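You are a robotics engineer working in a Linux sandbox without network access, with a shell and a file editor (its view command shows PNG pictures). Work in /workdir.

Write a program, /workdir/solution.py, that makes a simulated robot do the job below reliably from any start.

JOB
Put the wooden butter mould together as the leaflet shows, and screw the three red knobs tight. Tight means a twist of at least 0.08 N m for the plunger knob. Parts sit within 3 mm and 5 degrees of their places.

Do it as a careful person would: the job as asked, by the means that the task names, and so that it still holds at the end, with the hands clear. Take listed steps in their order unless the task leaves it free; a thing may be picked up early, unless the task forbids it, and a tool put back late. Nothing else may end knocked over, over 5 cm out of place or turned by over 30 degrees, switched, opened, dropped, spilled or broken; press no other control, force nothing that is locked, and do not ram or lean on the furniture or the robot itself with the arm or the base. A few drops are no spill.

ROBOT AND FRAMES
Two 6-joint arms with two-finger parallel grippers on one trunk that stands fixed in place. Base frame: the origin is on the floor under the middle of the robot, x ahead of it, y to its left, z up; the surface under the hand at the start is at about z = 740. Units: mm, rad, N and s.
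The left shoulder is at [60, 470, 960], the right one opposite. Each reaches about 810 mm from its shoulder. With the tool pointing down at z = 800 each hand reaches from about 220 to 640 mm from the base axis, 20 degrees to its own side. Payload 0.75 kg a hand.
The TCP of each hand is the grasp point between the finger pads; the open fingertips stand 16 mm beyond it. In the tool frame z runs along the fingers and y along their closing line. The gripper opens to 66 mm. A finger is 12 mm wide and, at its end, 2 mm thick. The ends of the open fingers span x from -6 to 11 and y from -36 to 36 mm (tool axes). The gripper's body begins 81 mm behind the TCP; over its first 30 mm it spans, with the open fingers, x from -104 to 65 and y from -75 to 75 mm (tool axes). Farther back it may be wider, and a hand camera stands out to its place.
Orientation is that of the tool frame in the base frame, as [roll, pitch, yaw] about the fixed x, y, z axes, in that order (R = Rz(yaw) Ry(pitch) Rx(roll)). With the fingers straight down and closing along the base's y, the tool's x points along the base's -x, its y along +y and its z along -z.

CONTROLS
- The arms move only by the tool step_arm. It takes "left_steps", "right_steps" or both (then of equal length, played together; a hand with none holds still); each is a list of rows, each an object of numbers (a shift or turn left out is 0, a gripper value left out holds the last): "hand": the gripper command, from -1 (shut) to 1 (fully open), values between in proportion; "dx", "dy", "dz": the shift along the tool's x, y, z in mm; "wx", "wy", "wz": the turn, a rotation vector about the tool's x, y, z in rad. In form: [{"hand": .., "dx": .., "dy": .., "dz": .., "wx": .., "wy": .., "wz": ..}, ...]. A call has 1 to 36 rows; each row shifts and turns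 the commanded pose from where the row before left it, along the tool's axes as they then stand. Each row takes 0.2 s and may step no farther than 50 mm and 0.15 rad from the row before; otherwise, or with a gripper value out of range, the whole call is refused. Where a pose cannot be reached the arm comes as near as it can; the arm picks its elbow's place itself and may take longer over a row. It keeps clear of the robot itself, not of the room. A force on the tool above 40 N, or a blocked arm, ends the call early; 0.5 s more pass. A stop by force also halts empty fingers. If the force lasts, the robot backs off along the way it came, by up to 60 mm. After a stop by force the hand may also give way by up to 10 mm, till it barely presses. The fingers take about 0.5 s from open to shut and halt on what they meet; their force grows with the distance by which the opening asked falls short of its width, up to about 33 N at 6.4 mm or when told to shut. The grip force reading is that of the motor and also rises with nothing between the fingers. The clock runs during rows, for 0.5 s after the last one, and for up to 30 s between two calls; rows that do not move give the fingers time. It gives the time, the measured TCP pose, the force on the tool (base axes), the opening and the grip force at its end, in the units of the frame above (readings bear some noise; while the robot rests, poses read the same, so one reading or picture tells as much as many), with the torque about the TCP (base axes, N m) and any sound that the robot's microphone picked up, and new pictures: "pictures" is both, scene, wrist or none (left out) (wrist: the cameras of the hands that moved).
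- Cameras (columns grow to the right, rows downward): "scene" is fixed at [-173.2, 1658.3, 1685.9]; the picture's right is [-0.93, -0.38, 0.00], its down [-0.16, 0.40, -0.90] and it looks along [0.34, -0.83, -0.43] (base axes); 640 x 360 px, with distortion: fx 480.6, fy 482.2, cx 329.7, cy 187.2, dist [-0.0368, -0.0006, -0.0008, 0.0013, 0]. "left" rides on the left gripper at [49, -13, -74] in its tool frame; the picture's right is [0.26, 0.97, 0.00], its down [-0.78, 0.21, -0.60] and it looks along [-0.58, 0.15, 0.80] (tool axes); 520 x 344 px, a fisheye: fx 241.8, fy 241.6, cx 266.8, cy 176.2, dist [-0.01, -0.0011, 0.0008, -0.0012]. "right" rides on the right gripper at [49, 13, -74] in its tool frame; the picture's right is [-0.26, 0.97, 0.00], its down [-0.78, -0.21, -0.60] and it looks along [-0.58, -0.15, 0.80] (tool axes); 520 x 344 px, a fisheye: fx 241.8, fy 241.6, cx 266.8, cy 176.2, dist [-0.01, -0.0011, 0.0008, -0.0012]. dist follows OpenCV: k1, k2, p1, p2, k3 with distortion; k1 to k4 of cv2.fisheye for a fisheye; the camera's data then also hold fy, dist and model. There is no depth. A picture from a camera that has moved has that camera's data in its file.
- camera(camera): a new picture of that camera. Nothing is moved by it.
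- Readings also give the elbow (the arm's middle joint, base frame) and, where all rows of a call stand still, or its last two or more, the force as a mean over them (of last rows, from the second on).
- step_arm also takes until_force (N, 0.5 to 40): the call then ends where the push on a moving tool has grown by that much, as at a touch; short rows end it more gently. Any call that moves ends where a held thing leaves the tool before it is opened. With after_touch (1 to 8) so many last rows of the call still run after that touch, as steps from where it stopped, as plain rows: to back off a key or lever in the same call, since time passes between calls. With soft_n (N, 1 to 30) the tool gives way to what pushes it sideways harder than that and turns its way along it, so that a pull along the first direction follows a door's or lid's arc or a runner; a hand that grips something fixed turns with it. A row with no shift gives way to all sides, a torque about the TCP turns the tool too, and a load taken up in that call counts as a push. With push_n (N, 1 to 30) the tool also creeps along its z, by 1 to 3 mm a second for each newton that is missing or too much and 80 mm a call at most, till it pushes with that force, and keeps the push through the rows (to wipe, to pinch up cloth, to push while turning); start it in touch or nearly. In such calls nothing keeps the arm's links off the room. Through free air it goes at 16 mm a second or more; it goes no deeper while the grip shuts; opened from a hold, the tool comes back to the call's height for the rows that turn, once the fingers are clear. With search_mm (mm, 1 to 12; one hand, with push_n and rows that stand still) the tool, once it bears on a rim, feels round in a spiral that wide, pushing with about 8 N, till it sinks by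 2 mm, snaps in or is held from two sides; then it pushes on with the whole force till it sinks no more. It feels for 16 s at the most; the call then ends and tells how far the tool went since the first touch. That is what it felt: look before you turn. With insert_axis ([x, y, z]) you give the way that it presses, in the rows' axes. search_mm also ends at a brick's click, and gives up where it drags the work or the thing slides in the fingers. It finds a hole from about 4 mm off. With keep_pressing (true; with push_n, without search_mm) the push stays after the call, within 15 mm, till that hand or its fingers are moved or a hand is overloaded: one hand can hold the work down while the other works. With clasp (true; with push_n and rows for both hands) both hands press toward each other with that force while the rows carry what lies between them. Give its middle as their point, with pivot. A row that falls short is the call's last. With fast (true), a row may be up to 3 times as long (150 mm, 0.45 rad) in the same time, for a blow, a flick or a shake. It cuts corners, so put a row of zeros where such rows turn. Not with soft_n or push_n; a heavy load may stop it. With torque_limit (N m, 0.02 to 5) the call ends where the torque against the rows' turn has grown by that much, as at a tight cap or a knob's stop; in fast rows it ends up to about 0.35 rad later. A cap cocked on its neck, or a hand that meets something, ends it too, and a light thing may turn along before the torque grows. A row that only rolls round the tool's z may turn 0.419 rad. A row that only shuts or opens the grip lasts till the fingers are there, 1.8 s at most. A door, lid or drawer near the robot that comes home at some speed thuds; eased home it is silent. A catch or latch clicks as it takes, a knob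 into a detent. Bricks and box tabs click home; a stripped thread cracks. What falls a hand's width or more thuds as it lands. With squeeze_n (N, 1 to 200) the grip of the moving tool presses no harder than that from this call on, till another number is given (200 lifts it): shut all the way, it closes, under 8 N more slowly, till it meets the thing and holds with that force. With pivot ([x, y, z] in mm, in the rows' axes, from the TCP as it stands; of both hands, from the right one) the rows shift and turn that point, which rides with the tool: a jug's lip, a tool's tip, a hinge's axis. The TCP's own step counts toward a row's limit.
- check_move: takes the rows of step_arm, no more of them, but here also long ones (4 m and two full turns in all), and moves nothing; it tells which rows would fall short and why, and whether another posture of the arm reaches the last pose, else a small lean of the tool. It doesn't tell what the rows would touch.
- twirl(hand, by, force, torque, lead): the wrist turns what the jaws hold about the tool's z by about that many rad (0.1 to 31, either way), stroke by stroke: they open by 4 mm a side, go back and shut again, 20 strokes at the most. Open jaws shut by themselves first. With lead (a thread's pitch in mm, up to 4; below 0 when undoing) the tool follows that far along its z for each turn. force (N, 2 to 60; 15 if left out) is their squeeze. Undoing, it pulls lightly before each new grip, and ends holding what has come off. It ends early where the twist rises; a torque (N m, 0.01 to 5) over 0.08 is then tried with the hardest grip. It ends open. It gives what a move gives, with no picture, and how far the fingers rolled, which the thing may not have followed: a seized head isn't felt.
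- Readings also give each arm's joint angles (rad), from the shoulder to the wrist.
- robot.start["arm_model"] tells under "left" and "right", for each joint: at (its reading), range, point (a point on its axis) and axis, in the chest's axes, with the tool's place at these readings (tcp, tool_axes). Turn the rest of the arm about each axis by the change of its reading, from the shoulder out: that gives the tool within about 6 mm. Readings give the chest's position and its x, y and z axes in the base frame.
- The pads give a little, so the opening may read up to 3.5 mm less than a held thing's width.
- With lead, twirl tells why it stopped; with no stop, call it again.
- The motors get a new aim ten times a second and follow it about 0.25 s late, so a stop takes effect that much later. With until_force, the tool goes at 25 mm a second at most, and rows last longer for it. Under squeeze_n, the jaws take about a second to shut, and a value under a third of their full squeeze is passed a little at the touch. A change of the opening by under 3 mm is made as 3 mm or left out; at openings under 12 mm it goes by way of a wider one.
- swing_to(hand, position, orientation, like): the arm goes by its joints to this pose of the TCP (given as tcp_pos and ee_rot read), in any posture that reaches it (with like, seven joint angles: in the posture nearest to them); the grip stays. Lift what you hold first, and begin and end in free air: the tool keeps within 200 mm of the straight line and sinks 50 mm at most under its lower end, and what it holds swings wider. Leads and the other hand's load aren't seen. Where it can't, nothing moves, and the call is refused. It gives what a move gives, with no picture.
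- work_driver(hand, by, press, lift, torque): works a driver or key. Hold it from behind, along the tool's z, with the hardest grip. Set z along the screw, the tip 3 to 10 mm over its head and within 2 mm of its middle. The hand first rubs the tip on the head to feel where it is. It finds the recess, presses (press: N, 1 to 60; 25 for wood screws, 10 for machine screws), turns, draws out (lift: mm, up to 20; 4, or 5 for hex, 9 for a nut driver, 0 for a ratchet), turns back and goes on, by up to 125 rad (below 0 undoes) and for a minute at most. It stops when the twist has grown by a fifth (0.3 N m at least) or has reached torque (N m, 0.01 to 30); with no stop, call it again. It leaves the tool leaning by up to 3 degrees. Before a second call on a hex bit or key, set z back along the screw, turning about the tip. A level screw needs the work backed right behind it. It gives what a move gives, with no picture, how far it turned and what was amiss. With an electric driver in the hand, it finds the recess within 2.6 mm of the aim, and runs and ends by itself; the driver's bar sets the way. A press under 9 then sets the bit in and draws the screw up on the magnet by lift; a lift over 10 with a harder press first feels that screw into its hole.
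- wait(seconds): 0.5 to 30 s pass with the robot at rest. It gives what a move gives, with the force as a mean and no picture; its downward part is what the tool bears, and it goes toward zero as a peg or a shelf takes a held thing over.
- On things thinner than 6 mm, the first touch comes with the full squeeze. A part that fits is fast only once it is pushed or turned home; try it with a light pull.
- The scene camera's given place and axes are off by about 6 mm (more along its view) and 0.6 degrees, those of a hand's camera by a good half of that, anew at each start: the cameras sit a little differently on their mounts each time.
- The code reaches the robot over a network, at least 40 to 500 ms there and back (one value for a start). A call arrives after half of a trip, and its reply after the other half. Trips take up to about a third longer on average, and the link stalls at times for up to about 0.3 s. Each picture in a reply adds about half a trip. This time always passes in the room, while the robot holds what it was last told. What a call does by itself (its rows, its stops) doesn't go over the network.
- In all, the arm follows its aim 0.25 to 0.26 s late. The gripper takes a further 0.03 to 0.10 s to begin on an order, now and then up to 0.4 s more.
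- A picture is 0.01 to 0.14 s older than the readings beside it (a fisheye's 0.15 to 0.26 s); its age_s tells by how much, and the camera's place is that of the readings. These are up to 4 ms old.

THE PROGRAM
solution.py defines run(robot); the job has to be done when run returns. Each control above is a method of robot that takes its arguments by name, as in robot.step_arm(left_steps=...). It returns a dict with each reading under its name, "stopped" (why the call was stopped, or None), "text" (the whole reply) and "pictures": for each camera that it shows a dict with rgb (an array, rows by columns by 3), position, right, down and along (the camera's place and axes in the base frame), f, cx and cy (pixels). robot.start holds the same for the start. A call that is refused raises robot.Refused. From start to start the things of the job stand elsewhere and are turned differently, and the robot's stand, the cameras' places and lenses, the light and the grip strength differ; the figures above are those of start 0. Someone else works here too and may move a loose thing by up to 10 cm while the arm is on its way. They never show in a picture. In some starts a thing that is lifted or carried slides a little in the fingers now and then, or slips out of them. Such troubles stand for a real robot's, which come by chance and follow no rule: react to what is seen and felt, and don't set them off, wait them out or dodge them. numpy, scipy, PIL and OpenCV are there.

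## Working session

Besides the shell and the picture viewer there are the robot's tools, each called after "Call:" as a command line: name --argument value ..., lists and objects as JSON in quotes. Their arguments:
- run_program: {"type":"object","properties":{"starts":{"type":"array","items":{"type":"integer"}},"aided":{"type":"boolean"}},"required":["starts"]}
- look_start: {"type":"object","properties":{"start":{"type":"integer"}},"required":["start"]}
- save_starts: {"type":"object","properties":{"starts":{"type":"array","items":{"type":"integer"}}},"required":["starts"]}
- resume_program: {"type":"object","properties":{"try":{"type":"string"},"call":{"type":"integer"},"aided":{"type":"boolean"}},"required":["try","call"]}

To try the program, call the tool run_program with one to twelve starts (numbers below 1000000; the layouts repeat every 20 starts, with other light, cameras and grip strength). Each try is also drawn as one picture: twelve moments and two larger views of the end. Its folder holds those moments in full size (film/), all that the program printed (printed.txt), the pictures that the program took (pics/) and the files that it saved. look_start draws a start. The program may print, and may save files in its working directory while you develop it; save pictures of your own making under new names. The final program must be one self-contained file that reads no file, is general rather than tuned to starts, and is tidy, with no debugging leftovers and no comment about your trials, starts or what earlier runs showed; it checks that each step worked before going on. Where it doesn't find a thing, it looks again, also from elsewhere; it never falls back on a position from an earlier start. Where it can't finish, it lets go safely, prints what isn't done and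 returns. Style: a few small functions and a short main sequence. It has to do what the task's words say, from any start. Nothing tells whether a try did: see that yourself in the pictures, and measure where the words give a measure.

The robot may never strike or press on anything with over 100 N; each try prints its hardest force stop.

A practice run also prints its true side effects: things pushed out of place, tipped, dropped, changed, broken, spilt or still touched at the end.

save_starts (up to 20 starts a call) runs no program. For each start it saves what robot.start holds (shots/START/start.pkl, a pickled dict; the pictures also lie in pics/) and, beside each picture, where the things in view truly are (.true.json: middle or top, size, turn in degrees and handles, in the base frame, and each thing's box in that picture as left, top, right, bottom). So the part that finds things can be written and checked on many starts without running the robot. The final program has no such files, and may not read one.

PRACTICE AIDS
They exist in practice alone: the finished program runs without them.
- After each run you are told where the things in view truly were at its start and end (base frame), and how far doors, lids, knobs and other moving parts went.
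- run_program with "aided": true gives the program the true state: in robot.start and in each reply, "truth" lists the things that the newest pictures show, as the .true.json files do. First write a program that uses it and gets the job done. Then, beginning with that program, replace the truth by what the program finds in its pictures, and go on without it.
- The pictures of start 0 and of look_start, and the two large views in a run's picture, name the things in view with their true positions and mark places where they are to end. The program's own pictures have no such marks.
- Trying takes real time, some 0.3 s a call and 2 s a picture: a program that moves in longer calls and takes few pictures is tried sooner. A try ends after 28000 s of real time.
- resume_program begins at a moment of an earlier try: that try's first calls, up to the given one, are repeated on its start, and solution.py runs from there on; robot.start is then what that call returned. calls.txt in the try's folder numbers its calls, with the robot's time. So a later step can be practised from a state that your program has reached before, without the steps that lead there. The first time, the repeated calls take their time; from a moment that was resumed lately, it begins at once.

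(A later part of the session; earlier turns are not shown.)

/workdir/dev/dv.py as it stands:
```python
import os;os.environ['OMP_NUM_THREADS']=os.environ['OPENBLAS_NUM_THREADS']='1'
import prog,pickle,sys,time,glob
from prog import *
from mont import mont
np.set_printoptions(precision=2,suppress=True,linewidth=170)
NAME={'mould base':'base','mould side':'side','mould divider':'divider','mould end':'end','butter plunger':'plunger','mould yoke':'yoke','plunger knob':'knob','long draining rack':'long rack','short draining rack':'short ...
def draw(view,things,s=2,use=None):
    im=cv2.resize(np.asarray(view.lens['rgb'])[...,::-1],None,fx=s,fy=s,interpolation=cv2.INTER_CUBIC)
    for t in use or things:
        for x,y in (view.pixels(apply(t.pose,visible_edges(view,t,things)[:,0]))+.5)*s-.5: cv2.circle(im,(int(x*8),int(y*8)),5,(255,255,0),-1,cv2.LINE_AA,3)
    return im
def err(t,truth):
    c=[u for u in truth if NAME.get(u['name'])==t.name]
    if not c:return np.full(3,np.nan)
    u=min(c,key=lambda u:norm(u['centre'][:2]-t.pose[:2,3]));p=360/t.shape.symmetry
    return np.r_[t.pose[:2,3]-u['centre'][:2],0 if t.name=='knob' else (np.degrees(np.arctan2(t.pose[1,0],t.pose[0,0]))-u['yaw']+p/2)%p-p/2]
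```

```bash
cd /workdir/src; cat p4*.py p5*.py
```

```text
# ---------------------------------------------------------------------------------------------
# Pictures

class View:
    """A picture from a hand's camera, with the posture in which it was taken."""

    def __init__(self, arm, picture, mask_fingers=True):
        self.arm, self.joints, self.lens = arm, arm.joints, picture
        self.image = cv2.GaussianBlur(np.asarray(picture["rgb"], np.float32), (0, 0), 0.6)
        self.logs = np.log(cv2.GaussianBlur(self.image, (0, 0), 1) + 6)
        rows, columns = np.indices(self.image.shape[:2])
        blind = np.uint8(np.hypot(columns - picture["cx"], rows - picture["cy"]) > 255)
        blind[[0, -1]] = blind[:, [0, -1]] = 1
        for side, z in product((1, -1), range(15, -80, -5)) if mask_fingers else ():
            self.paint(blind, apply(arm.tool, finger_points(arm.opening, side, (z, z - 5))))
        self.free = cv2.dilate(blind, np.ones((9, 9))) == 0
        self.colours = {}

    @property
    def camera(self):
        return self.arm.camera_for(self.joints, self.arm.errors)

    def project(self, points):
        """The pixels of points given in the camera's frame."""
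        radius = np.maximum(np.hypot(points[..., 0], points[..., 1]), 1e-9)
        angle = np.arctan2(radius, points[..., 2])
        scale = angle * np.polyval([*self.lens["dist"][::-1], 1], np.minimum(angle, 1.5) ** 2) / radius
        return points[..., :2] * scale[..., None] * (self.lens["f"], self.lens["fy"]) + (self.lens["cx"], self.lens["cy"])

    def pixels(self, points):
        return self.project(apply(inv(self.camera), points))

    def index(self, pixels):
        column, row = np.moveaxis(np.rint(pixels).astype(int), -1, 0)
        return np.clip(row, 0, self.free.shape[0] - 1), np.clip(column, 0, self.free.shape[1] - 1)

    def paint(self, mask, points):
        cv2.fillConvexPoly(mask, cv2.convexHull(np.rint(self.pixels(points)).astype(np.int32)), 1)

    def table_samples(self):
        where = self.index(self.pixels(grid(range(240, 700, 12), range(-480, 600, 12), [TABLE])))
        return self.logs[where][self.free[where]]

    def sort_colours(self, table):
        """Mark each material by its hue beside the table's, in a way that shade hardly changes."""
        red, green, blue = np.moveaxis(self.logs - table, -1, 0)
        yellow = green - blue
        hue = red - green - 0.55 * yellow
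        self.colours = {"pale": (hue < -0.033) & (yellow > -0.1), "dark": (hue > 0.045) & (hue < 0.19),
                        "russet": (hue > 0.19) & (hue < 0.52), "red": hue > 0.52,
                        "white": (yellow < -0.17) & (hue < 0.1) & (green > -0.2), "any": self.free}
        return self

    @cached_property
    def slopes(self):
        """How much of an edge, from 0 to 1, lies across each of eight directions near each pixel."""
        across, down = cv2.Sobel(self.logs, -1, 1, 0), cv2.Sobel(self.logs, -1, 0, 1)
        xx, xy, yy = [(a * b).sum(2) for a, b in ((across, across), (across, down), (down, down))]
        squares = [c * c * xx + 2 * c * s * xy + s * s * yy for c, s in turn(Z, np.arange(8) * np.pi / 8)[:, :2, 0].tolist()]
        return np.array([cv2.GaussianBlur(np.sqrt(np.clip(square, 0, 1)), (0, 0), 1.3) for square in squares])

    def lines(self, frame, edges):
        """The pixel, normal and length in the picture of edge samples whose frame is given from the camera."""
        pixels = self.project(apply(frame, edges[:, 0]))
        run = self.project(apply(frame, edges[:, 0] + edges[:, 1])) - pixels
        return pixels, unit(run)[:, ::-1] * (-1, 1), norm(run, axis=1)

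    def crossings(self, pixels, normals, reach):
        """The offsets and strengths of the picture's edges along each normal."""
        offsets, along = np.arange(-reach - 1, reach + 1.1, 0.5), normals[:, None, ::-1] * (1, -1)
        spots = pixels[:, None] + offsets[:, None] * normals[:, None]
        profile = np.mean([cv2.remap(self.image, np.float32(spots + shift * along), None, cv2.INTER_CUBIC,
                                     borderMode=cv2.BORDER_REPLICATE) for shift in (-1.2, 0, 1.2)], 0)
        slope = norm(profile[:, 4:] - profile[:, :-4], axis=2)
        before, here, after = slope[:, :-2], slope[:, 1:-1], slope[:, 2:]
        peak = (here > before) & (here >= after)
        contrast = (here / (norm(profile[:, 3:-3], axis=2) + 40)) ** 2
        return (offsets[3:-3] + peak * 0.25 * (before - after) / np.minimum(before - 2 * here + after, -1e-6),
                peak * contrast / (contrast + 0.07 ** 2))


def some(edges, count):
    """So many samples, spread evenly along the edges."""
    return edges[np.argsort(RANDOM.random(len(edges)) / norm(edges[:, 1], axis=1))[:count]]


def flesh(edges):
    """Points just inside a body, behind its edges."""
    return edges[:, 0] - 2.5 * unit(edges[:, 2] + edges[:, 3])


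def hidden(eye, points, things, margin=-0.35):
    """Which points have one of the things between them and the eye."""
    result = np.zeros(len(points), bool)
    for thing in things:
        start = apply(inv(thing.pose), points)
        way = unit(apply(inv(thing.pose), eye) - start) + 1e-9
        low, high = [(corner - start[:, None]) / way[:, None]
                     for corner in (thing.boxes[:, 0] - margin, thing.boxes[:, 1] + margin)]
        result |= (np.maximum(low, high).min(2) > np.maximum(np.minimum(low, high).max(2), 1)).any(1)
    return result


def visible_edges(view, thing, things):
    edges, eye = thing.shape.edges, view.camera[:3, 3]
    facing = np.einsum("nij,nj->ni", edges[:, 2:], apply(inv(thing.pose), eye) - edges[:, 0]) > 0
    sharp = (edges[:, 2] * edges[:, 3]).sum(1) < 0.6
    edges = edges[facing.any(1) & (sharp | ~facing.all(1))]
    edges = edges[view.free[view.index(view.pixels(apply(thing.pose, edges[:, 0])))]]
    return edges[~hidden(eye, apply(thing.pose, edges[:, 0]), things)]


def colour_samples(view, thing, things):
    """Whether the picture has the thing's colour, at points where the thing should be in plain sight."""
    points = apply(thing.pose, flesh(some(visible_edges(view, thing, things), 300)))
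    others = [other for other in things if other is not thing]
    where = view.index(view.pixels(points[~hidden(view.camera[:3, 3], points, others, 2)]))
    return view.colours[thing.shape.colour][where]


def evolve(score, poses, root, scales):
    """The best pose that breeding finds; root turns unit noise into steps."""
    for scale in scales:
        best = poses[np.argsort(-score(poses))[:20]]
        poses = np.concatenate([best, moved(np.repeat(best, 15, 0), scale * RANDOM.normal(size=(15 * len(best), 6)) @ root.T)])
    return poses[score(poses).argmax()]


def likeness(view, thing, edges):
    """A function that scores poses of a thing, given from the camera, by its edges and colour."""
    normals = view.lines(inv(view.camera) @ thing.pose, edges)[1]
    direction = np.rint(np.arctan2(normals[:, 1], normals[:, 0]) * 8 / np.pi).astype(int) % 8
    colour = np.where(view.free, view.colours[thing.shape.colour], 0.7)

    def score(poses):
        on, inside = [view.index(view.project(apply(poses, points))) for points in (edges[:, 0], flesh(edges))]
        return (np.where(view.free[on], view.slopes[(direction, *on)], 0.25) + 0.5 * colour[inside]).sum(1)

    return score


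def rough_fit(view, outer, edges, covariance):
    """Where, within the covariance, the first of the things in edges stands if all move as one."""
    first, total, root = next(iter(edges)), sum(map(len, edges.values())), np.linalg.cholesky(covariance)
    count = min(total, 100 + 30 * len(edges))
    parts = [(likeness(view, thing, some(seen, count * len(seen) // total)), inv(first.pose) @ thing.pose)
             for thing, seen in edges.items()]

    def score(poses):
        strain = ((gap(first.local, poses) @ inv(root).T) ** 2).sum(1)
        return sum(part(outer @ poses @ offset) for part, offset in parts) / count - 0.002 * strain

    return evolve(score, moved(first.local, 1.2 * RANDOM.normal(size=(800, 6)) @ root.T), root, (0.5, 0.3, 0.15, 0.08))


def lonely(pixels, normals):
    """Which edge samples have no parallel edge so near that the two would blur together."""
    pairs = cKDTree(pixels).query_pairs(4.0, output_type="ndarray")
    one, other = pairs.T
    apart = abs(((pixels[one] - pixels[other]) * normals[one]).sum(1))
    crowded = (abs((normals[one] * normals[other]).sum(1)) > 0.9) & (apart > 0.5) & (apart < 2.6)
    return ~np.isin(np.arange(len(pixels)), pairs[crowded])


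def fine_fit(view, outer, prior, start, edges, covariance):
    """Pull the edges onto the picture's. Gives the step from the prior, its information and the share matched."""
    step, stiffness = gap(prior, start), inv(covariance)
    for blur in (2.5, 1.5, 1.0, 0.8):
        pixels, normals, lengths = view.lines(outer @ moved(prior, step), edges)
        offsets, strengths = view.crossings(pixels, normals, round(2 * blur + 2))
        worth = np.minimum(lengths / 5, 1) * np.where(lonely(pixels, normals), 1, 0.1)
        nudged = view.project(apply(outer @ moved(prior, step + 1e-5 * np.eye(6)), edges[:, 0]))
        slope, first = ((nudged - pixels) * normals).sum(2).T / 1e-5, step
        for _ in range(5):
            misses = offsets - (slope @ (step - first))[:, None]
            pulls = strengths * np.exp(-0.5 * (misses / blur) ** 2)
            pull = pulls.sum(1) + 1e-9
            matched = worth * pull / (pull + 0.3)
            weighted = slope.T * matched / blur ** 2
            step = step + np.linalg.solve(weighted @ slope + stiffness, weighted @ ((pulls * misses).sum(1) / pull) - stiffness @ step)
    return step, weighted @ slope, matched.sum() / worth.sum()


# ---------------------------------------------------------------------------------------------
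# What is known of the table

class Thing:
    """A thing whose local pose is given from the hand that holds it, or else in the base frame."""

    def __init__(self, name, local, support=None, shape=None):
        self.name, self.local, self.support, self.hand = name, local, support, None
        self.shape = shape or SHAPES[name]
        self.boxes = np.array(self.shape.boxes, float).reshape(-1, 2, 3)
        self.extent = self.boxes[:, 1].max(0, initial=0)
        self.place, self.pinch, self.lost = local, None, True

    @property
    def pose(self):
        return self.hand.tool @ self.local if self.hand else self.local

    def correct(self, step):
        self.local = moved(self.local, step)


class Scene:
    """A Kalman filter over the arms' errors and the things' poses."""

    FIT_NOISE = np.diag([0.12] * 3 + [0.0015] * 3) ** 2

    def __init__(self, robot):
        self.arms = [Arm(robot, "left", 1), Arm(robot, "right", -1)]
        self.things, self.fixtures = [], [Thing("trunk", at(z=TABLE))]
        self.rows, self.covariance, self.table_colour = {}, np.zeros((0, 0)), {}
        self.working = self.arms[1]
        for arm in self.arms:
            self.enter(arm, arm.SPREAD)

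    def enter(self, item, spread):
        self.rows[item] = len(self.covariance) + np.arange(len(spread))
        self.covariance = np.pad(self.covariance, (0, len(spread)))
        self.forget(self.rows[item], spread)

    def forget(self, rows, spread):
        self.covariance[rows] = self.covariance[:, rows] = 0
        self.covariance[rows, rows] = np.square(spread)

    def add(self, name, local, support=None):
        self.things.append(Thing(name, local, support))
        self.enter(self.things[-1], np.zeros(6))
        return self.things[-1]

    def named(self, *names):
        return [thing for thing in self.things if thing.name in names]

    def group(self, thing):
        """A thing and all that it bears."""
        return [thing] + [other for other in self.things if other.support is thing]

    def obstacles(self, *but):
        return [thing for thing in self.things + self.fixtures if thing not in but and not thing.hand]

    def loosen(self, things, spread, centre=None):
        """Allow for the things having moved as one, turning about centre or about the first of them."""
        root = np.zeros((len(self.covariance), 6))
        for thing in things:
            root[self.rows[thing]] = lever(things[0].local[:3, 3] if centre is None else centre, thing.local) * spread
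        self.covariance += root @ root.T

    def pin(self, thing, play):
        """Take a thing to be in its place on its support, but for some play."""
        thing.local = thing.support.local @ thing.place
        rows, source = self.rows[thing], self.rows[thing.support]
        link = lever(thing.support.local[:3, 3], thing.local)
        self.covariance[rows] = link @ self.covariance[source]
        self.covariance[:, rows] = self.covariance[:, source] @ link.T
        self.loosen([thing], flat(play, play / 80))

    def remember(self):
        return self.covariance.copy(), [arm.errors.copy() for arm in self.arms], [thing.local for thing in self.things]

    def recall(self, memory):
        self.covariance, errors, places = memory
        for arm, error in zip(self.arms, errors):
            arm.errors = error
        for thing, place in zip(self.things, places):
            thing.local = place

    def open_view(self, view):
        """The arm's play is new in each posture."""
        view.arm.errors[18:] = 0
        self.forget(self.rows[view.arm][18:], view.arm.SPREAD[18:])

    def sensitivity(self, view, thing):
        """The frame of the thing's local pose from the camera, and how the state shifts the thing as seen."""
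        def outer(errors):
            return inv(moved(arm.mount, errors[12:18]) if thing.hand else arm.camera_for(view.joints, errors))

        arm, slope = view.arm, np.zeros((6, len(self.covariance)))
        nudged = np.array([outer(arm.errors + nudge) for nudge in 1e-6 * np.eye(len(arm.errors))])
        slope[:, self.rows[arm]] = gap(thing.local, inv(outer(arm.errors)) @ nudged @ thing.local).T / 1e-6
        slope[:, self.rows[thing]] = np.eye(6)
        return outer(arm.errors), slope

    def measure(self, view, thing):
        """Fit a thing in a view and learn from it. True if it is there, False if not, None if out of sight."""
        if len(visible_edges(view, thing, self.things)) < 25:
            return None
        prior, (outer, slope) = thing.local, self.sensitivity(view, thing)
        before = slope @ self.covariance @ slope.T + self.FIT_NOISE
        group = self.group(thing)
        start = rough_fit(view, outer, {part: visible_edges(view, part, self.things) for part in group}, before)
        put_group(group, start)
        edges = some(visible_edges(view, thing, self.things), 400)
        put_group(group, prior)
        if len(edges) < 25:
            return None
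        step, information, matched = fine_fit(view, outer, prior, start, edges, before)
        put_group(group, moved(prior, step))
        samples = colour_samples(view, thing, self.things)
        put_group(group, prior)
        if not credible(matched, (samples.sum() + 3) / (len(samples) + 5), step @ inv(before) @ step):
            return False
        gain = self.covariance @ slope.T @ inv(before)
        self.covariance -= gain @ (before - inv(inv(before) + information)) @ gain.T
        self.covariance = (self.covariance + self.covariance.T) / 2
        for item, rows in self.rows.items():
            item.correct(gain[rows] @ step)
        return True


def credible(matched, coloured, strain):
    return matched > 0.5 and coloured > 0.35 and strain < 40


def find_camera(scene, arm, picture):
    """Learn how the camera sits on the hand from the outline of the fingers."""
    view = View(arm, {**picture, "rgb": np.maximum(picture["rgb"], 52)}, mask_fingers=False)
    view.colours["black"] = view.image[..., 0] < 75
    fingers = Thing("fingers", pose(), shape=fingers_shape(arm.opening))
    fingers.hand = arm
    scene.enter(fingers, np.zeros(6))
    return scene.measure(view, fingers)


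def evidence(view, colour, known):
    """Per pixel: whether it shows the colour on no known thing, and whether it tells anything."""
    alike, unlike = np.zeros((2, *view.free.shape), np.uint8)
    for thing in known:
        for corners in thing.boxes:
            points = grid(*np.linspace(*corners, 3).T)
            view.paint(alike if thing.shape.colour == colour else unlike, apply(thing.pose, points))
    alike, unlike = [cv2.dilate(mask, np.ones((5, 5))) > 0 for mask in (alike, unlike)]
    shown = view.colours[colour] & view.free & ~alike
    return np.dstack([shown, shown | view.free & ~alike & ~unlike])


def agreement(views, colour, known):
    """A function that tells how well the views agree that sets of points have this colour."""
    maps = [evidence(view, colour, known) for view in views]

    def share(points):
        counts = sum(shown[view.index(view.pixels(points))].mean(-2) for view, shown in zip(views, maps))
        return counts[..., 0] / (counts[..., 1] + 0.7)

    return share


def table_points(height):
    return grid(range(190, 860, 7), range(-570, 680, 7), [TABLE + height])


def search(views, group, known, rest=np.eye(4)):
    """The pose on the table at which a group of things, lying as rest says, explains its colours best."""
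    parts = {}
    for thing in group:
        if thing.shape.colour != "any":
            points = flesh(some(thing.shape.edges, 20 + 40 // len(group)))
            parts.setdefault(thing.shape.colour, []).extend(apply(inv(group[0].pose) @ thing.pose, points))
    tests = [(agreement(views, colour, known), np.array(points)) for colour, points in parts.items()]
    share, body = tests[0][0], apply(rest, tests[0][1])
    height = np.percentile(body[:, 2], 30)
    spots = table_points(height)
    odds = share(spots[:, None]) ** 6 + 1e-12
    x, y, _ = RANDOM.choice(spots, 1200, p=odds / odds.sum()).T
    anchor = RANDOM.choice(body[np.argsort(abs(body[:, 2] - height))[:25]], 1200) * RANDOM.random((1200, 1))
    poses = at(x, y, TABLE, RANDOM.uniform(0, 2 * np.pi, 1200)) @ at(-anchor[:, 0], -anchor[:, 1]) @ rest
    return evolve(lambda poses: sum(share(apply(poses, points)) for share, points in tests),
                  poses, np.diag(flat(1, 1 / norm(body[:, :2], axis=1).max())), (18, 12, 7, 4, 2))


def put_group(group, place):
    change = place @ inv(group[0].local)
    for thing in group:
        thing.local = change @ thing.local


def confirm(scene, views, group, place, spread):
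    """Try a group at a place by fitting it in the views. What was learnt is undone if they do not bear it out."""
    memory = scene.remember()
    put_group(group, place)
    scene.loosen(group, spread)
    views = [view for view in views if norm(place[:3, 3] - view.camera[:3, 3]) < 480]
    answers = []
    for view in sorted(views, key=lambda view: -len(visible_edges(view, group[0], scene.obstacles(*group)))):
        scene.open_view(view)
        answers += [scene.measure(view, thing) for thing in group]
    if answers.count(True) >= 2 * answers.count(False) + 1.5:
        return True
    scene.recall(memory)
    return False


def find_leaflet(scene, views):
    """The leaflet stands behind the nearest strip of the table that looks white from everywhere."""
    spots = table_points(3)
    white = spots[agreement(views, "white", [])(spots[:, None]) > 0.75]
    if len(white) > 50:
        front = np.percentile(white[:, 0], 3)
        middle = np.percentile(white[white[:, 0] < front + 30, 1], (2, 98)).mean()
        scene.fixtures.append(Thing("leaflet", at(front, middle, TABLE)))


def stock(scene):
    """Enter the things of the job, as groups that stand together, the larger of a colour first."""
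    scene.add("base", pose())
    for name, plates in RACKS.items():
        rack = scene.add(name, pose())
        for y, kind in plates.items():
            scene.loosen([scene.add(kind, at(0, y, 8), rack)], flat(1, 0.01))
    for name in ["yoke"] + ["plunger"] * 3 + ["knob"] * 3:
        scene.add(name, pose())
    return [scene.group(thing) for thing in scene.things if not thing.support]


def resting_poses(thing):
    """The ways in which a thing can lie on a level surface."""
    for angle in (0, *thing.shape.rests):
        tipped = pose(rotation=turn(X, angle))
        yield at(z=-apply(tipped, thing.shape.edges[:, 0])[:, 2].min()) @ tipped


def identify(scene, views, group, rests=(np.eye(4),)):
    """Find a group in the views, lying in one of these ways. Tells whether it was found."""
    known = [thing for thing in scene.things if thing not in group and not thing.lost]
    for rest in rests:
        place = search(views, group, known, rest)
        if confirm(scene, views, group, place, flat(12, 12 / group[0].extent[0])):
            for thing in group:
                thing.lost = False
            return True
    put_group(group, place)
    return False


def map_table(scene, views):
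    """Find all things in the first views. Fitting them also calibrates the arms."""
    for arm in scene.arms:
        scene.table_colour[arm] = np.median(np.vstack([view.table_samples() for view in views if view.arm is arm]), 0)
    for view in views:
        view.sort_colours(scene.table_colour[view.arm])
    for group in stock(scene):
        identify(scene, views, group)
    find_leaflet(scene, views)
```

```bash
cd /workdir/src; cat p6*.py p7*.py p8*.py
```

```text
# ---------------------------------------------------------------------------------------------
# Planning

Move = namedtuple("Move", "arm thing grip pinch goal")
HOVER = 42.0
SMALL = ("knob", "plunger")


def clearance(points, things):
    """The least distance from the points to the things."""
    points, least = points.reshape(-1, 3), 100.0
    for thing in things:
        local = apply(inv(thing.pose), points)
        local = local[(abs(local) < thing.extent + least).all(1), None]
        least = np.maximum(thing.boxes[:, 0] - local, local - thing.boxes[:, 1]).max(2).min(initial=least)
    return least


def room(thing, places, other):
    """The gap on the table between a thing at each of the places and another thing."""
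    corners = apply(other.pose, grid(*np.transpose([other.extent * (-1, -1, 0), other.extent])))
    hull = corners[cv2.convexHull(np.float32(corners[:, :2]), returnPoints=False).ravel()]
    outline = np.vstack([np.linspace(a, b, int(norm(b - a) / 20) + 2) for a, b in zip(hull, np.roll(hull, 1, 0))])
    back, least = inv(places)[..., :2, :], np.inf
    for x, y, _ in outline:
        beyond = abs(back[..., 0] * x + back[..., 1] * y + back[..., 3]) - thing.extent[:2]
        least = np.minimum(least, np.maximum(beyond[..., 0], beyond[..., 1]))
    return least


def span(arm, places):
    """The level distance from the arm's shoulder."""
    return norm(places[..., :2, 3] - arm.shoulder[:2, 3], axis=-1)


def grasps(thing, lifts):
    """All tool poses that would pinch the thing where it lies, with their pinches."""
    for pinch, sign in product(thing.shape.pinches, (1, -1)):
        across = sign * thing.pose[:3, :3] @ pinch.axis
        along = unit(np.cross(Z, across))
        if pinch.lifts == lifts and abs(across[2]) < 0.85:
            frame = pose(apply(thing.pose, pinch.point)[0], np.c_[along, across, np.cross(along, across)])
            tools = frame @ pose(rotation=turn(Y, np.arange(-12, 13) * np.pi / 36)) @ at(-pinch.tool_x, 0, -8)
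            tips = np.vstack([finger_points(pinch.opening, side, [15]) for side in (1, -1)])
            for tool in at(z=np.maximum(0, TABLE + 2.5 - apply(tools, tips)[..., 2].min(1))) @ tools:
                yield tool, pinch


def finger_room(scene, arm, thing, tool, pinch):
    """How much room the hand has on its way to a pinch; none if it cannot get there."""
    above = tool @ at(z=-HOVER)
    if tilt(tool) > 1.06 or not arm.reaches(np.array([tool, above, at(z=25) @ tool])).all():
        return 0
    points = apply(np.array([tool, above]), hand_points(pinch.opening))
    if apply(tool, PALM)[:, 2].min() < TABLE + 8 or clearance(points, [thing]) < 1:
        return 0
    return clearance(points, scene.obstacles(thing))


def best_move(scene, thing, holds, goals, costs, lean=1.06, above=20):
    """The cheapest way to put a thing at one of the goals with one of the holds (arm, grip, pinch, cost), or None."""
    table = np.full((len(holds), len(goals)), np.inf)
    for row, (arm, grip, pinch, effort) in zip(table, holds):
        start, tools = thing.pose @ grip, goals @ grip
        level = tilt(tools) < lean
        if level.any():
            effort += tilt(start) + 0.04 * abs(arm.joints_for(start)[5]) + 0.003 * abs(pinch.point[0]) + 0.02 * pinch.width
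            effort = effort + tilt(tools[level]) + 0.06 * abs(arm.joints_for(tools[level])[:, 5])
            row[level] = np.where(arm.reaches(tools[level]), costs[level] + effort, np.inf)
    for index in np.argsort(table, axis=None)[:min(300, np.isfinite(table).sum())]:
        (arm, grip, pinch, _), goal = holds[index // len(goals)], goals[index % len(goals)]
        if (arm.reaches(at(z=above) @ goal @ grip, 0.5)
                and clearance(apply(goal @ grip, hand_points(pinch.opening)), scene.obstacles(thing)) > 2.5):
            return Move(arm, thing, grip, pinch, goal)
    return None


def plan(scene, thing, goals, costs, lifts=True, **limits):
    """A move that takes a thing to one of the goals, or None."""
    if thing.hand:
        return best_move(scene, thing, [(thing.hand, inv(thing.local), thing.pinch, 0)], goals, costs, **limits)
    holds = [(arm, inv(thing.pose) @ tool, pinch, 2 / space) for tool, pinch in grasps(thing, lifts) for arm in scene.arms
             if (space := finger_room(scene, arm, thing, tool, pinch)) > 3]
    return best_move(scene, thing, holds, goals, costs, **limits)


def free_spots(scene, thing, arms, avoid=()):
    """Free places for an upright thing within easy reach of one of the arms, and their costs."""
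    x, y, yaw = grid(range(260, 640, 30), range(-480, 560, 30), np.arange(12) * np.pi / 6).T
    places = at(x, y, TABLE, yaw)
    places = places[np.any([abs(span(arm, places) - 440) < 120 for arm in arms], 0)]
    space = np.min([room(thing, places, other) for other in scene.obstacles(thing) + list(avoid)], 0)
    costs = norm(places[:, :2, 3] - thing.pose[:2, 3], axis=1) / 500 + np.maximum(0, 50 - space) / 50
    best = np.argsort(costs + 100 * (space < 22))[:min(400, (space >= 22).sum())]
    return places[best], costs[best]


def slide_route(scene, thing, awkwardness):
    """The poses through which to slide a thing to a less awkward place, round whatever cannot be put aside."""
    shifts, yaws = np.arange(-24, 25) * 12, np.arange(-12, 13) * 0.08
    places = moved(thing.pose, grid(shifts, shifts, [0], [0], [0], yaws)).reshape(len(shifts), len(shifts), -1, 4, 4)
    toll = np.ones(places.shape[:3])
    for other in scene.obstacles(thing):
        if not other.support:
            squeeze = np.clip(1 - room(thing, places, other) / 20, 0, 1)
            toll += 1.5 * squeeze if other.name in SMALL else 2000 * squeeze ** 5
    cost = awkwardness(places) + 4 * toll + 12 * abs(yaws)
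    steps = norm(grid(*[(-1, 0, 1)] * 3), axis=1).reshape(3, 3, 3) / 2
    for _ in range(60):
        cost = np.minimum(cost, grey_erosion(cost, structure=-steps, mode="nearest") + toll / 2)
    cost, route = np.pad(cost, 1, constant_values=np.inf), [np.array(toll.shape) // 2]
    while True:
        around = cost[tuple(slice(i, i + 3) for i in route[-1])] + steps
        if around.min() + toll[tuple(route[-1])] / 2 > around[1, 1, 1] + 1e-6:
            return places[tuple(np.transpose(route))]
        route.append(route[-1] + np.unravel_index(around.argmin(), around.shape) - 1)


# ---------------------------------------------------------------------------------------------
# Moving and looking

# The left hand's stops on its tour of the table, as arguments of tool_at; the right hand mirrors them.
TOUR = [(290, 60, 980, 0, 0, 0), (450, 60, 930, -0.2, -0.15, -0.15), (300, 170, 940, 1.0, 0, 0),
        (330, 330, 950, -1.6, -0.2, 0), (550, 250, 930, -2.1, 0, 0), (560, 400, 940, -0.1, 0, -0.2),
        (520, 560, 980, -1.2, 0.2, 0), (290, 440, 970, -0.1, 0, 0.15)]
PARK = (380, 520, 1020, 0, 0, 0)


def own_side(arm, stance):
    return tool_at(*np.multiply(stance, (1, arm.side, 1, arm.side, arm.side, 1)))


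def crossing(scene, arm, goal):
    """The lowest way from above the hand to above the goal that clears all that may stand on the table."""
    def lifted(tool):
        return at(z=max(0, level - apply(tool, points)[:, 2].min())) @ tool

    load = [apply(thing.local, some(thing.shape.edges, 150)[:, 0]) for thing in scene.things if thing.hand is arm]
    points = np.vstack([hand_points(arm.opening), *load])
    upright = [arm.drawn_in(tool_at(*arm.stance(tool)[:4])) for tool in (arm.tool, goal)]
    for level, between in product(TABLE + np.arange(100, 260, 20), ([], upright)):
        corners = [lifted(tool) for tool in (arm.tool, *between, goal)]
        way = arm.path(corners)
        if arm.reaches(way, 0).all() and clearance(apply(way, points), scene.obstacles()) > 10:
            return corners[0][2, 3] - arm.tool[2, 3], way
    raise Mishap(f"the {arm.name} hand has no free way")


def travel(scene, arm, goal):
    """Up, across and down to the goal, once the other hand is out of the way."""
    for other in scene.arms:
        if other is not arm and other is scene.working:
            travel(scene, other, own_side(other, PARK))
    scene.working = arm
    height, way = crossing(scene, arm, goal)
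    if height > 1:
        arm.rise(height)
    arm.renew_aim()
    arm.follow(way)
    if way[-1][2, 3] > goal[2, 3] + 1:
        arm.follow(arm.path([way[-1], goal], 20))


def tour(scene):
    views = []
    for arm in scene.arms:
        for stance in TOUR:
            travel(scene, arm, own_side(arm, stance))
            views.append(View(arm, arm.picture()))
    return views


def look(scene, arm):
    """Take a picture, and note which things have plainly left their places."""
    view = View(arm, arm.picture()).sort_colours(scene.table_colour[arm])
    scene.open_view(view)
    for thing in scene.things:
        if not thing.hand and norm(thing.pose[:3, 3] - view.camera[:3, 3]) < 420:
            samples = colour_samples(view, thing, scene.things)
            thing.lost |= len(samples) > max(40, len(thing.shape.edges) / 8) and samples.mean() < 0.2
    return view


def viewpoint(scene, place, bearing):
    """An arm and a tool pose that show the place between the open fingers, from this bearing off the arm's line."""
    for distance, lean, arm in product((230, 300, 380), (0, 0.3, 0.6), sorted(scene.arms, key=lambda arm: span(arm, place))):
        x, y = place[:2, 3] - arm.shoulder[:2, 3]
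        tool = (at(*place[:2, 3], TABLE + 25, np.arctan2(y, x) + bearing) @ tool_at(0, 0, 0, lean_y=-lean)
                @ at(*-apply(arm.mount, distance * unit(np.array([0, -0.25, 1])))[0]))
        if tool[2, 3] > TABLE + 120 and arm.reaches(tool) and clearance(apply(tool, hand_points(66)), scene.obstacles()) > 20:
            return arm, tool
    return None


def look_around(scene, place):
    views = []
    for arm, tool in filter(None, [viewpoint(scene, place, bearing + RANDOM.uniform(-0.15, 0.15)) for bearing in (-0.7, 0, 0.7)]):
        arm.open_to(66)
        travel(scene, arm, tool)
        views.append(look(scene, arm))
    return views


def locate(scene, thing):
    """Find a thing again: with what bore it or on its own, around its last place or on the whole table."""
    place, views = thing.pose, []
    for attempt in range(4):
        views += look_around(scene, place)
        if thing.support and confirm(scene, views[-3:], [thing], thing.pose, np.r_[3, 3, 3, 0.04, 0.04, 0.04]):
            thing.lost = False
            return
        if thing.support and thing.support.name in RACKS and identify(scene, views, scene.group(thing.support)):
            return
        if identify(scene, views, scene.group(thing), resting_poses(thing)):
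            thing.support = None
            return
        if attempt % 2 == 0:
            views = [view.sort_colours(scene.table_colour[view.arm]) for view in tour(scene)]
        place = search(views, scene.group(thing), [other for other in scene.things if not other.lost])
    raise Unfinished(f"the {thing.name} cannot be found")


def find_lost(scene):
    for thing in scene.things:
        if thing.lost:
            locate(scene, thing)


def check_standing(scene, view, thing):
    """Measure a thing anew, along with all that stands with it. Tells whether the thing was seen."""
    group = scene.group(thing.support or thing)
    for spread in (2, 7):
        scene.loosen(group, flat(spread, spread / max(60, group[0].extent[0])))
        for part in group[1:]:
            scene.pin(part, 0.4 + 0.3 * spread)
        answers = {part: scene.measure(view, part) for part in group}
        if answers[thing]:
            return True
    return False


def check_held(scene, view, thing):
    """Measure how a thing sits in the fingers, where it may have slid or turned."""
    for scale in (1, 4):
        scene.loosen([thing], np.array([1.5, 0.3, 1.5, 0.008, 0.04, 0.012]) * scale, 8 * Z)
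        if scene.measure(view, thing):
            return
    raise Mishap(f"the {thing.name} is not seen in the fingers")


# ---------------------------------------------------------------------------------------------
# Handling

def ease(arm, tip, goal, way, entry, press=6.5, slack=1.2):
    """Ease a frame on the tool along a way to its goal, or until it bears on something. Gives how far short it is.

    Close to the entry, so far short of the goal, it only goes on while it is within slack of the line.
    """
    for count in range(80):
        step = gap(arm.tool @ tip, goal)
        short = step[:3] @ way
        if short < 0.7 or arm.bearing > press and count:
            break
        step[:3] -= short * way
        step[abs(step) < (0.2, 0.2, 0.2, 0.011, 0.011, 0.005)] = 0
        astray = norm(step * (1, 1, 1, 0, 0, 110)) - slack - 0.01 * count
        if -2 < short - entry < 4:
            stride = 0.2 if astray > 0 else 2
        else:
            stride = 2 if astray > 1.2 else np.clip(abs(short - entry) / 2, 2, 7)
        step[:3] += min(stride, short) * way
        arm.creep(tip, step, way)
    return short


def take(scene, move):
    """Look at the thing from just above, then pinch it."""
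    arm, thing, grip, pinch, _ = move
    arm.open_to(pinch.opening)
    travel(scene, arm, thing.pose @ grip @ at(z=-HOVER))
    if not check_standing(scene, look(scene, arm), thing):
        thing.lost = True
        raise Mishap(f"the {thing.name} is not where it was")
    ease(arm, pose(), thing.pose @ grip, (thing.pose @ grip)[:3, 2], entry=8, press=8)
    meant, found = inv(grip), inv(arm.tool) @ thing.pose
    arm.open_to(0)
    if not -4.5 < arm.opening - pinch.width < 2.5:
        thing.lost = True
        arm.open_to(pinch.opening)
        arm.rise(HOVER)
        raise Mishap(f"the fingers missed the {thing.name}")
    thing.local = moved(pose(), gap(pose(), found @ grip) * (1, 0, 1, 0, 1, 0)) @ meant
    thing.hand, thing.pinch, thing.support = arm, pinch, None
    scene.forget(scene.rows[thing], np.zeros(6))
    scene.loosen([thing], np.array([0.5, 0.5, 0.5, 0.015, 0.015, 0.025]), 8 * Z)


def release(scene, thing):
    """Open the fingers a little and lift them clear."""
    arm = thing.hand
    thing.local, thing.hand = thing.pose, None
    scene.forget(scene.rows[thing], [1, 1, 1, 0.02, 0.02, 0.02])
    arm.open_to(thing.pinch.opening)
    arm.rise(max(HOVER, TABLE + 130 - arm.tool[2, 3]))
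    arm.open_to(66)


def settle(scene, thing, height):
    """Take a thing to stand level at this height."""
    x, y, _ = thing.pose[:3, 3]
    thing.local = at(x, y, height, np.arctan2(thing.pose[1, 0], thing.pose[0, 0]))
    scene.forget(scene.rows[thing], flat(0.7, 0.01))


def lower(thing, goal, entry=0, press=6.5, slack=1.2):
    return ease(thing.hand, thing.local, goal, -Z, entry, press, slack)


def set_down(scene, thing, place):
    arm = thing.hand
    travel(scene, arm, at(z=20) @ place @ inv(thing.local))
    check_held(scene, look(scene, arm), thing)
    lower(thing, at(z=-2) @ place, press=5.5, slack=4)
    leave_on_table(scene, thing)


def leave_on_table(scene, thing):
    arm = thing.hand
    release(scene, thing)
    settle(scene, thing, TABLE)
    thing.lost = tilt(arm.tool) < 0.3 and not check_standing(scene, look(scene, arm), thing)


def put_aside(scene, thing, arms, avoid=()):
    """Stand a thing upright on a free spot that one of the arms reaches easily. Tells whether a hand could."""
    move = plan(scene, thing, *free_spots(scene, thing, arms, avoid))
    if move:
        take(scene, move)
        set_down(scene, thing, move.goal)
    return bool(move)


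def slide(scene, thing, awkwardness):
    """Draw a thing over the table to a less awkward place, or first clear its way. Tells whether anything was done."""
    route = slide_route(scene, thing, awkwardness)
    for other in scene.named(*SMALL):
        if not other.support and room(thing, route, other).min() < min(10, room(thing, route[0], other) - 2):
            return put_aside(scene, other, scene.arms[other.name == "knob":], [Thing(thing.name, place) for place in route])
    move = len(route) > 1 and plan(scene, thing, route[1:], -0.2 * np.arange(len(route) - 1), lifts=False)
    if move:
        take(scene, move)
        route = route[:abs(route - move.goal).sum((1, 2)).argmin() + 1]
        for last, place in [*zip(route, route[1:]), route[-2:]]:
            move.arm.creep(pose(), gap(move.arm.tool, place @ inv(thing.local)), unit(gap(last @ move.grip, place @ move.grip)[:3]))
        leave_on_table(scene, thing)
    return bool(move)


# ---------------------------------------------------------------------------------------------
# The job

# Where each part goes on the base, how high above its seat it first meets others, and which parts guide it there.
Seat = namedtuple("Seat", "kind place hover entry guides_x guides_y")
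CROSSPIECES = ("divider", "end")
LEAFLET = ([Seat("side", at(0, y, 16), 24, 7, (), ()) for y in (-31, 31)]
           + [Seat("divider", at(x, 0, 23, np.pi / 2), 62, 27, ["side"], ["side"]) for x in (-31, 31)]
           + [Seat("end", at(x, 0, 23, np.pi / 2), 62, 27, ["side"], ["side"]) for x in (-93, 93)]
           + [Seat("plunger", at(x, 0, 23), 92 if x else 66, 49, CROSSPIECES, ["side"]) for x in (-62, 62, 0)]
           + [Seat("yoke", at(0, 0, 86), 40, 18, ["end"], ["end"])]
           + [Seat("knob", at(x, 0, 102), 26, 10, ["plunger"], ["plunger"]) for x in (-62, 62, 0)])


def seat_poses(scene, seat):
    """The poses, alike by symmetry, that a part must take between its neighbours as they really stand."""
    base = scene.named("base")[0]
    shift = np.zeros(3)
    for axis, kinds in enumerate((seat.guides_x, seat.guides_y)):
        guides = sorted([thing for thing in scene.named(*kinds) if thing.support is base],
                        key=lambda thing: norm(thing.place[:2, 3] - seat.place[:2, 3]))[:1 if seat.kind == "knob" else 2]
        for guide in guides:
            shift[axis] += (inv(base.pose) @ guide.pose - guide.place)[axis, 3] / len(guides)
    turns = SHAPES[seat.kind].symmetry
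    return base.pose @ at(*shift) @ seat.place @ at(yaw=np.arange(turns) * 2 * np.pi / turns)


def nearest(poses, target):
    return poses[norm(gap(target, poses)[:, 3:], axis=1).argmin()]


def sits(scene, thing, seat):
    """Whether no corner of a thing is farther from where it belongs than can be told from a picture."""
    miss = gap(nearest(seat_poses(scene, seat), thing.pose), thing.pose)
    return norm(miss[:2]) < 4 and abs(miss[2]) + norm(miss[3:5] @ thing.pose[:2, 1::-1] * thing.extent[:2]) < 3.5


def check_mould(scene, view):
    base = scene.named("base")[0]
    if not check_standing(scene, view, base):
        base.lost = True
        raise Mishap("the mould is not where it was")


def bring_over(scene, move, seat):
    """Hold the part just above where it enters, and measure it and the mould in one picture. Gives its goal."""
    arm, thing = move.arm, move.thing
    travel(scene, arm, at(z=seat.hover) @ nearest(seat_poses(scene, seat), move.goal) @ inv(thing.local))
    view = look(scene, arm)
    check_held(scene, view, thing)
    check_mould(scene, view)
    return nearest(seat_poses(scene, seat), thing.pose)


def insert(scene, move, seat):
    """Lower a part into its seat. Where it catches, lift it and try again a little to one side."""
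    thing = move.thing
    for attempt in range(8):
        aside = 0.55 * np.sqrt(max(0, attempt - 1)) * turn(Z, 2.4 * attempt) @ X
        if lower(thing, at(*aside) @ bring_over(scene, move, seat), seat.entry, 7 + attempt, 0.5) < 2.2:
            return release(scene, thing)
    raise Mishap(f"the {thing.name} does not go in")


def screw_on(scene, move, seat):
    arm, knob = move.arm, move.thing
    goal = bring_over(scene, move, seat)
    print("knob stops at", lower(knob, goal, seat.entry, 6.5, 0.5))
    for _ in range(3):
        reply = arm.call("twirl", hand=arm.name, by=20, torque=0.12, lead=2)
        print(gap(goal, knob.pose), arm.bearing)
    arm.lose_aim()
    release(scene, knob)


def advance(scene, seat):
    """Do the next thing toward filling a seat. Tells whether it is filled."""
    base, goals = scene.named("base")[0], seat_poses(scene, seat)
    lean = 0.05 if seat.kind == "knob" else 0.45
    parts = sorted([thing for thing in scene.named(seat.kind) if thing.support is not base],
                   key=lambda thing: min(span(arm, thing.pose) for arm in scene.arms))
    for thing in parts:
        if move := plan(scene, thing, goals, np.zeros(len(goals)), lean=lean, above=seat.hover):
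            take(scene, move)
            (screw_on if seat.kind == "knob" else insert)(scene, move, seat)
            view = look(scene, move.arm)
            check_mould(scene, view)
            if scene.measure(view, thing) and sits(scene, thing, seat):
                thing.support, thing.place = base, seat.place
                return True
            raise Unfinished(f"the {thing.name} does not sit")
    arms = [arm for arm in scene.arms if span(arm, goals[0]) < 570 + 100 * lean] or scene.arms
    if any(put_aside(scene, thing, arms) for thing in parts) or slide(scene, parts[0], partial(remoteness, scene)):
        return False
    raise Unfinished(f"no hand can take the {seat.kind}")


def remoteness(scene, places):
    return 2 * np.maximum(0, np.min([span(arm, places) for arm in scene.arms], 0) - 570)


def base_awkwardness(scene, places):
    """How far the right hand is from reaching all studs from straight above, and the left from the grooves."""
    left, right = scene.arms
    studs = np.maximum(span(right, places @ at(62)), span(right, places @ at(-62)))
    return 2 * np.maximum(0, studs - 560) + 0.5 * np.maximum(0, span(left, places) - 575)


def draw_base_near(scene):
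    """Do the next thing toward having the base within reach. Tells whether it is."""
    base = scene.named("base")[0]
    return base_awkwardness(scene, base.pose) < 20 or not slide(scene, base, partial(base_awkwardness, scene))


def free_hands(scene):
    """After a mishap: note what has fallen from the fingers, and put down what is still held."""
    for thing in scene.things:
        if thing.hand and thing.hand.opening < thing.pinch.width - 5:
            release(scene, thing)
            settle(scene, thing, TABLE)
            thing.lost = True
        elif thing.hand:
            move = plan(scene, thing, *free_spots(scene, thing, [thing.hand]))
            set_down(scene, thing, move.goal)


def persist(scene, step, *arguments):
    for _ in range(10):
        try:
            free_hands(scene)
            find_lost(scene)
            if step(scene, *arguments):
                return
        except Mishap as mishap:
            print(f"Trying again: {mishap}.")
    raise Unfinished("too many tries")


def run(robot):
    scene = Scene(robot)
    for arm in scene.arms:
        find_camera(scene, arm, robot.start["pictures"][arm.name])
    map_table(scene, tour(scene))
    persist(scene, draw_base_near)
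    for seat in LEAFLET:
        persist(scene, advance, seat)
    travel(scene, scene.working, own_side(scene.working, PARK))
```

```bash
cd /workdir; cat dev/hooks.py; cat src/build.sh; cat dev/e.sh; cat dev/tr.sh; cat dev/fake.py; ls runs dev
```

```text
# ---- development hooks (never part of the final program)
import pickle as _pk, time as _tm, traceback as _tb, sys as _sys
np.set_printoptions(precision=2, suppress=True, linewidth=200)
_F = None
def _say(*a):
    if _F: print(f"[{len(_R.log)-1} t{_R.time:.0f}]", *a, file=_F, flush=True)
class _Rec:
    def __init__(s, robot): s.r = robot; s.start = robot.start; s.Refused = robot.Refused; s.log = [('start', {}, robot.start)]; s.time = 0; s.truth = []
    def __getattr__(s, name):
        def call(**kw):
            r = getattr(s.r, name)(**kw); s.log.append((name, kw, r)); s.time = r.get('time', s.time); s.last = r
            if r.get('truth'): s.truth = r['truth']
            odd = [l for l in r['text'].split('\n') if l and not l.startswith(('time', 'left_', 'right_', 'chest')) and 'joints allow' not in l]
            if odd and not kw.get('pictures') or r['stopped']: _say('   TEXT', name, r['stopped'], odd)
            return r
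        return call
def _deg(g): return g * [1, 1, 1, 57.3, 57.3, 57.3]
def _wrap(name, before=None, after=None):
    f = globals()[name]
    def g(*a, **k):
        if before: _say(name, before(*a, **k))
        r = f(*a, **k)
        if after: after(r, *a, **k)
        return r
    globals()[name] = g
_q = [None]
def _overlay(scene, view):
    im = cv2.resize(np.asarray(view.lens['rgb'])[..., ::-1], None, fx=2, fy=2, interpolation=cv2.INTER_CUBIC)
    for t in scene.things:
        for x, y in (view.pixels(apply(t.pose, visible_edges(view, t, scene.things)[:, 0])) + .5) * 2 - .5: cv2.circle(im, (int(x * 8), int(y * 8)), 9, (0, 255, 0) if t.hand else (255, 255, 0), -1, cv2.LINE_AA, 3)
    im = im[::-1, ::-1].copy(); cv2.putText(im, str(len(_R.log) - 1), (10, 40), 0, 1.2, (255, 255, 255), 2); cv2.imwrite(f'ov_{len(_R.log)-1:04d}.jpg', im)
_measure = Scene.measure
def _m(scene, view, thing, *a, **k):
    _q[0] = None; p = thing.local; r = _measure(scene, view, thing, *a, **k)
    if _q[0] and scene.table_colour and len(scene.fixtures) > 1: _say('     m', thing.name, r, np.array(_q[0]), _deg(gap(p, thing.local)))
    return r
Scene.measure = _m
_wrap('credible', after=lambda r, *a: _q.__setitem__(0, a))
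_wrap('check_standing', after=lambda r, scene, view, *a: _overlay(scene, view))
_wrap('check_held', after=lambda r, scene, view, *a: _overlay(scene, view))
_wrap('look', after=lambda view, scene, arm: (_overlay(scene, view), _say('  look', arm.name, [t.name for t in scene.things if t.lost])))
_wrap('take', lambda s, m: (m.thing.name, m.arm.name, m.thing.pose[:3, 3], 'tilt', round(57.3 * tilt(m.thing.pose @ m.grip)), 'goal', m.goal[:3, 3]),
      lambda r, s, m: _say('  took', m.arm.opening, _deg(gap(pose(), m.thing.local @ m.grip))))
_wrap('locate', lambda s, t: t.name, lambda r, s, t: _say('  located', t.name, _deg(gap(pose(), t.pose))))
_wrap('release', lambda s, t: t.name)
_wrap('sits', after=lambda r, s, t, seat: _say('  sits', t.name, r, _deg(gap(seat.place, inv(s.named('base')[0].pose) @ t.pose)), _deg(gap(nearest(seat_poses(s, seat), t.pose), t.pose))))
_wrap('map_table', after=lambda r, s, v: _say('map', [(t.name, t.pose[:2, 3].round().tolist()) for t in s.things + s.fixtures if not t.support], 'lost', [t.name for t in s.things if t.lost]))
_ease, _creep, _cur = ease, Arm.creep, []
def ease(arm, tip, goal, *a, **k):
    _cur[:] = [tip, goal]; n = len(_R.log)
    try: r = _ease(arm, tip, goal, *a, **k); _say('  eased' if r < 2.2 else '  BLOCKED', round(r, 1), 'in', len(_R.log) - n, 'Fz', arm.bearing, _deg(gap(goal, arm.tool @ tip))); return r
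    finally: _cur.clear()
def _f(arm, tip, step, way):
    goal = _cur[1] if _cur else moved(arm.tool @ tip, step); _creep(arm, tip, step, way)
    _say('       l', _deg(gap(goal, arm.tool @ tip)), 'Fz', arm.bearing, 'lead', (1e3 * (inverse(inv(arm.shoulder) @ arm.aim) - arm.joints)).round())
Arm.creep = _f
_run = run
def run(robot):
    global _R, _F
    _R = _Rec(robot); _F = open('trace.txt', 'w'); t0 = _tm.process_time()
    globals()['print'] = lambda *a, **k: __import__('builtins').print(*a, **k) if k else (_say('PRINT', *a), None)[1]
    try: _run(_R); _say('END')
    except Exception: _say(_tb.format_exc())
    finally: _say('cpu', _tm.process_time() - t0); _pk.dump(_R.log, open('log.pkl', 'wb'))
#!/bin/sh
cd /workdir; cat src/p[1-9]*.py > dev/prog.py
if [ "$1" = final ]; then cp dev/prog.py solution.py; else cat dev/prog.py dev/hooks.py > solution.py; fi
python3 -c "import sys;sys.dont_write_bytecode=True;import solution" && wc -l dev/prog.py
#!/bin/sh
cd /workdir; W=${W:-200} dev/ev.sh "$@" | grep -v -E 'sits.*True|\] map|^$' | sed -E "s/ +/ /g; /take/s/\.[0-9]*([], ])/\1/g; s/'//g; s/ ,/,/g"
#!/bin/sh
# tr.sh run from to
awk -v a=$2 -v b=$3 '{n=substr($1,2)+0} n>=a&&n<=b' runs/$1/trace.txt | cut -c1-${W:-150}
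"kinematic dry run of the job logic with perfect perception"
from dv import *
import json
class Fake:
    Refused=Exception
    def __init__(s):
        s.start=pickle.load(open('/workdir/shots/0/start.pkl','rb'));s.op={'left':66,'right':66};s.rows=0;s.calls=0
        s.T={h:pose(s.start[h+'_tcp_pos'],Rotation.from_euler('xyz',s.start[h+'_ee_rot']).as_matrix()) for h in s.op}
    def reply(s):
        r={'stopped':None,'text':'','pictures':{}};s.calls+=1
        for h,T in s.T.items(): r.update({h+'_tcp_pos':T[:3,3],h+'_ee_rot':Rotation.from_matrix(T[:3,:3]).as_euler('xyz'),h+'_opening':s.op[h],h+'_ft_force':[0,0,0],h+'_joint angles':np.insert(inverse(at(-60,-470 if h=='left' else 470,-960)@T)*((-1,1,1,-1,1,-1) if h=='left' else 1),2,0)})
        return r
    def step_arm(s,**k):
        for h in s.op:
            for w in k.get(h+'_steps',[]):
                v=np.array([w.get(n,0) for n in('dx','dy','dz','wx','wy','wz')],float);assert norm(v[:3])<=50 and norm(v[3:])<=.15
                s.T[h]=s.T[h]@moved(pose(),v);s.rows+=1
                q=inverse(at(-60,-470 if h=='left' else 470,-960)@s.T[h]);assert abs(q[5])<3.03 and q[4]>.12 and q[2]>.4,q
                if 'hand' in w:s.op[h]=33*(w['hand']+1) or s.width
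        return s.reply()
    def swing_to(s,hand,position,orientation): s.T[hand]=pose(position,Rotation.from_euler('xyz',orientation).as_matrix());return s.reply()
    def twirl(s,**k): return s.reply()
def layout(k):
    T={}
    src=[json.load(open(f'/workdir/shots/{k}/pics/000_{c}.true.json'))['things'] for c in('scene','left','right')]
    f=f'/workdir/dev/truth{k}.pkl'
    if os.path.exists(f):src.append(pickle.load(open(f,'rb')))
    for t in sum(src,[]):
        if t['name'] in NAME:T[NAME[t['name']],tuple(t['centre'][:2])]=at(*t['centre'][:2],round(t['foot_top_z'][0]),np.radians(t['yaw']))
    D={}
    for (n,_),P in T.items():D.setdefault(n,[]).append(P)
    if 'long rack' not in D:D['long rack']=[at(z=-8)@(D['side'][0]+D['side'][1])/2]
    return D
def go(k,tweak=None):
    R=Fake();D=layout(k);out=[]
    if tweak:tweak(D)
    def mt(scene,views):
        stock(scene)
        for t in scene.things:t.local=D[t.name].pop() if D[t.name] else at(300,-400,740);t.lost=False
        y=scene.named('yoke')[0];b=scene.named('base')[0]
        L=Thing('leaflet',at(700,b.pose[1,3]+40,TABLE))
        while min(room(L,L.pose,t) for t in scene.things)<25:L.local=at(5)@L.local
        scene.fixtures.append(L)
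    def tk(scene,m):
        R.width=m.pinch.width;out.append(f"{m.thing.name[:2]}{m.arm.name[0].upper()}{np.degrees(tilt(m.thing.pose@m.grip)):.0f}"+('' if m.goal[2,3]>741 else '~' if not m.pinch.lifts else '_'));_take(scene,m)
        if m.thing.name=='base':out[-1]+='(%d,%d,%d)'%(*m.goal[:2,3],np.degrees(gap(m.thing.pose,m.goal)[5]))
    def low(arm,tip,goal,*a,**k):arm.follow(np.array([goal@inv(tip)]));return 0
    prog.map_table=mt;prog.take=tk;prog.ease=low;prog.lead_for=lambda *a:np.zeros(6);Scene.measure=lambda *a:True;prog.View=lambda *a:None;Arm.picture=lambda s:None;prog.find_camera=lambda *a:True
    prog.look=lambda *a:None;prog.check_standing=lambda *a:True;prog.check_held=prog.check_mould=lambda *a:None;prog.print=lambda *a:out.append('!'+str(a[0])) if isinstance(a[0],str) and 'knob stops' not in a[0] else None
    t0=time.time()
    try:prog.run(R)
    except Exception as e:
        out.append('FAIL '+repr(e))
        if not isinstance(e,(Mishap,Unfinished)):import traceback;traceback.print_exc()
    print(k,round(time.time()-t0),R.calls,R.rows,' '.join(out),flush=True)
_take=prog.take
if __name__=='__main__':
    for k in sys.argv[1:]:go(int(k))
dev:
__pycache__
a1.py
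a2.py
a3.py
basic.py
bund.py
c1.pkl
c1.py
c2.pkl
c2.py
ca.pkl
cb.pkl
col.pkl
col.py
dry.py
dv.py
e.sh
ed.py
ev.sh
f1.py
f2.py
f3.py
f4.py
fake.py
fing.pkl
fr.pkl
fr1.py
fr2.py
fr3.py
fr4.py
fr5.py
hooks.py
j1.py
k1.py
kin0.py
lay.png
lay.py
m.png
mont.py
mounts.pkl
o1.py
o2.py
prog.py
s1.py
s2.py
scenes.png
t0.py
tr.sh
truth0.pkl
truth10.pkl
truth11.pkl
truth12.pkl
truth2.pkl
truth3.pkl
truth4.pkl
truth5.pkl
truth6.pkl
truth8.pkl
vis0.py
vis1.py
w1.py
w2.py
w3.py

runs:
002_start1
003_start0
004_start0
005_start0
006_start0
007_start0
008_start1
008_start7
008_start9
009_start0
010_start0
010_start10
010_start11
010_start12
010_start2
010_start3
010_start4
010_start5
010_start6
010_start8
011_start13
011_start7
012_start0
012_start13
012_start4
012_start7
013_start0
014_start0
015_start0
015_start13
015_start4
015_start7
016_start4
016_start7
```

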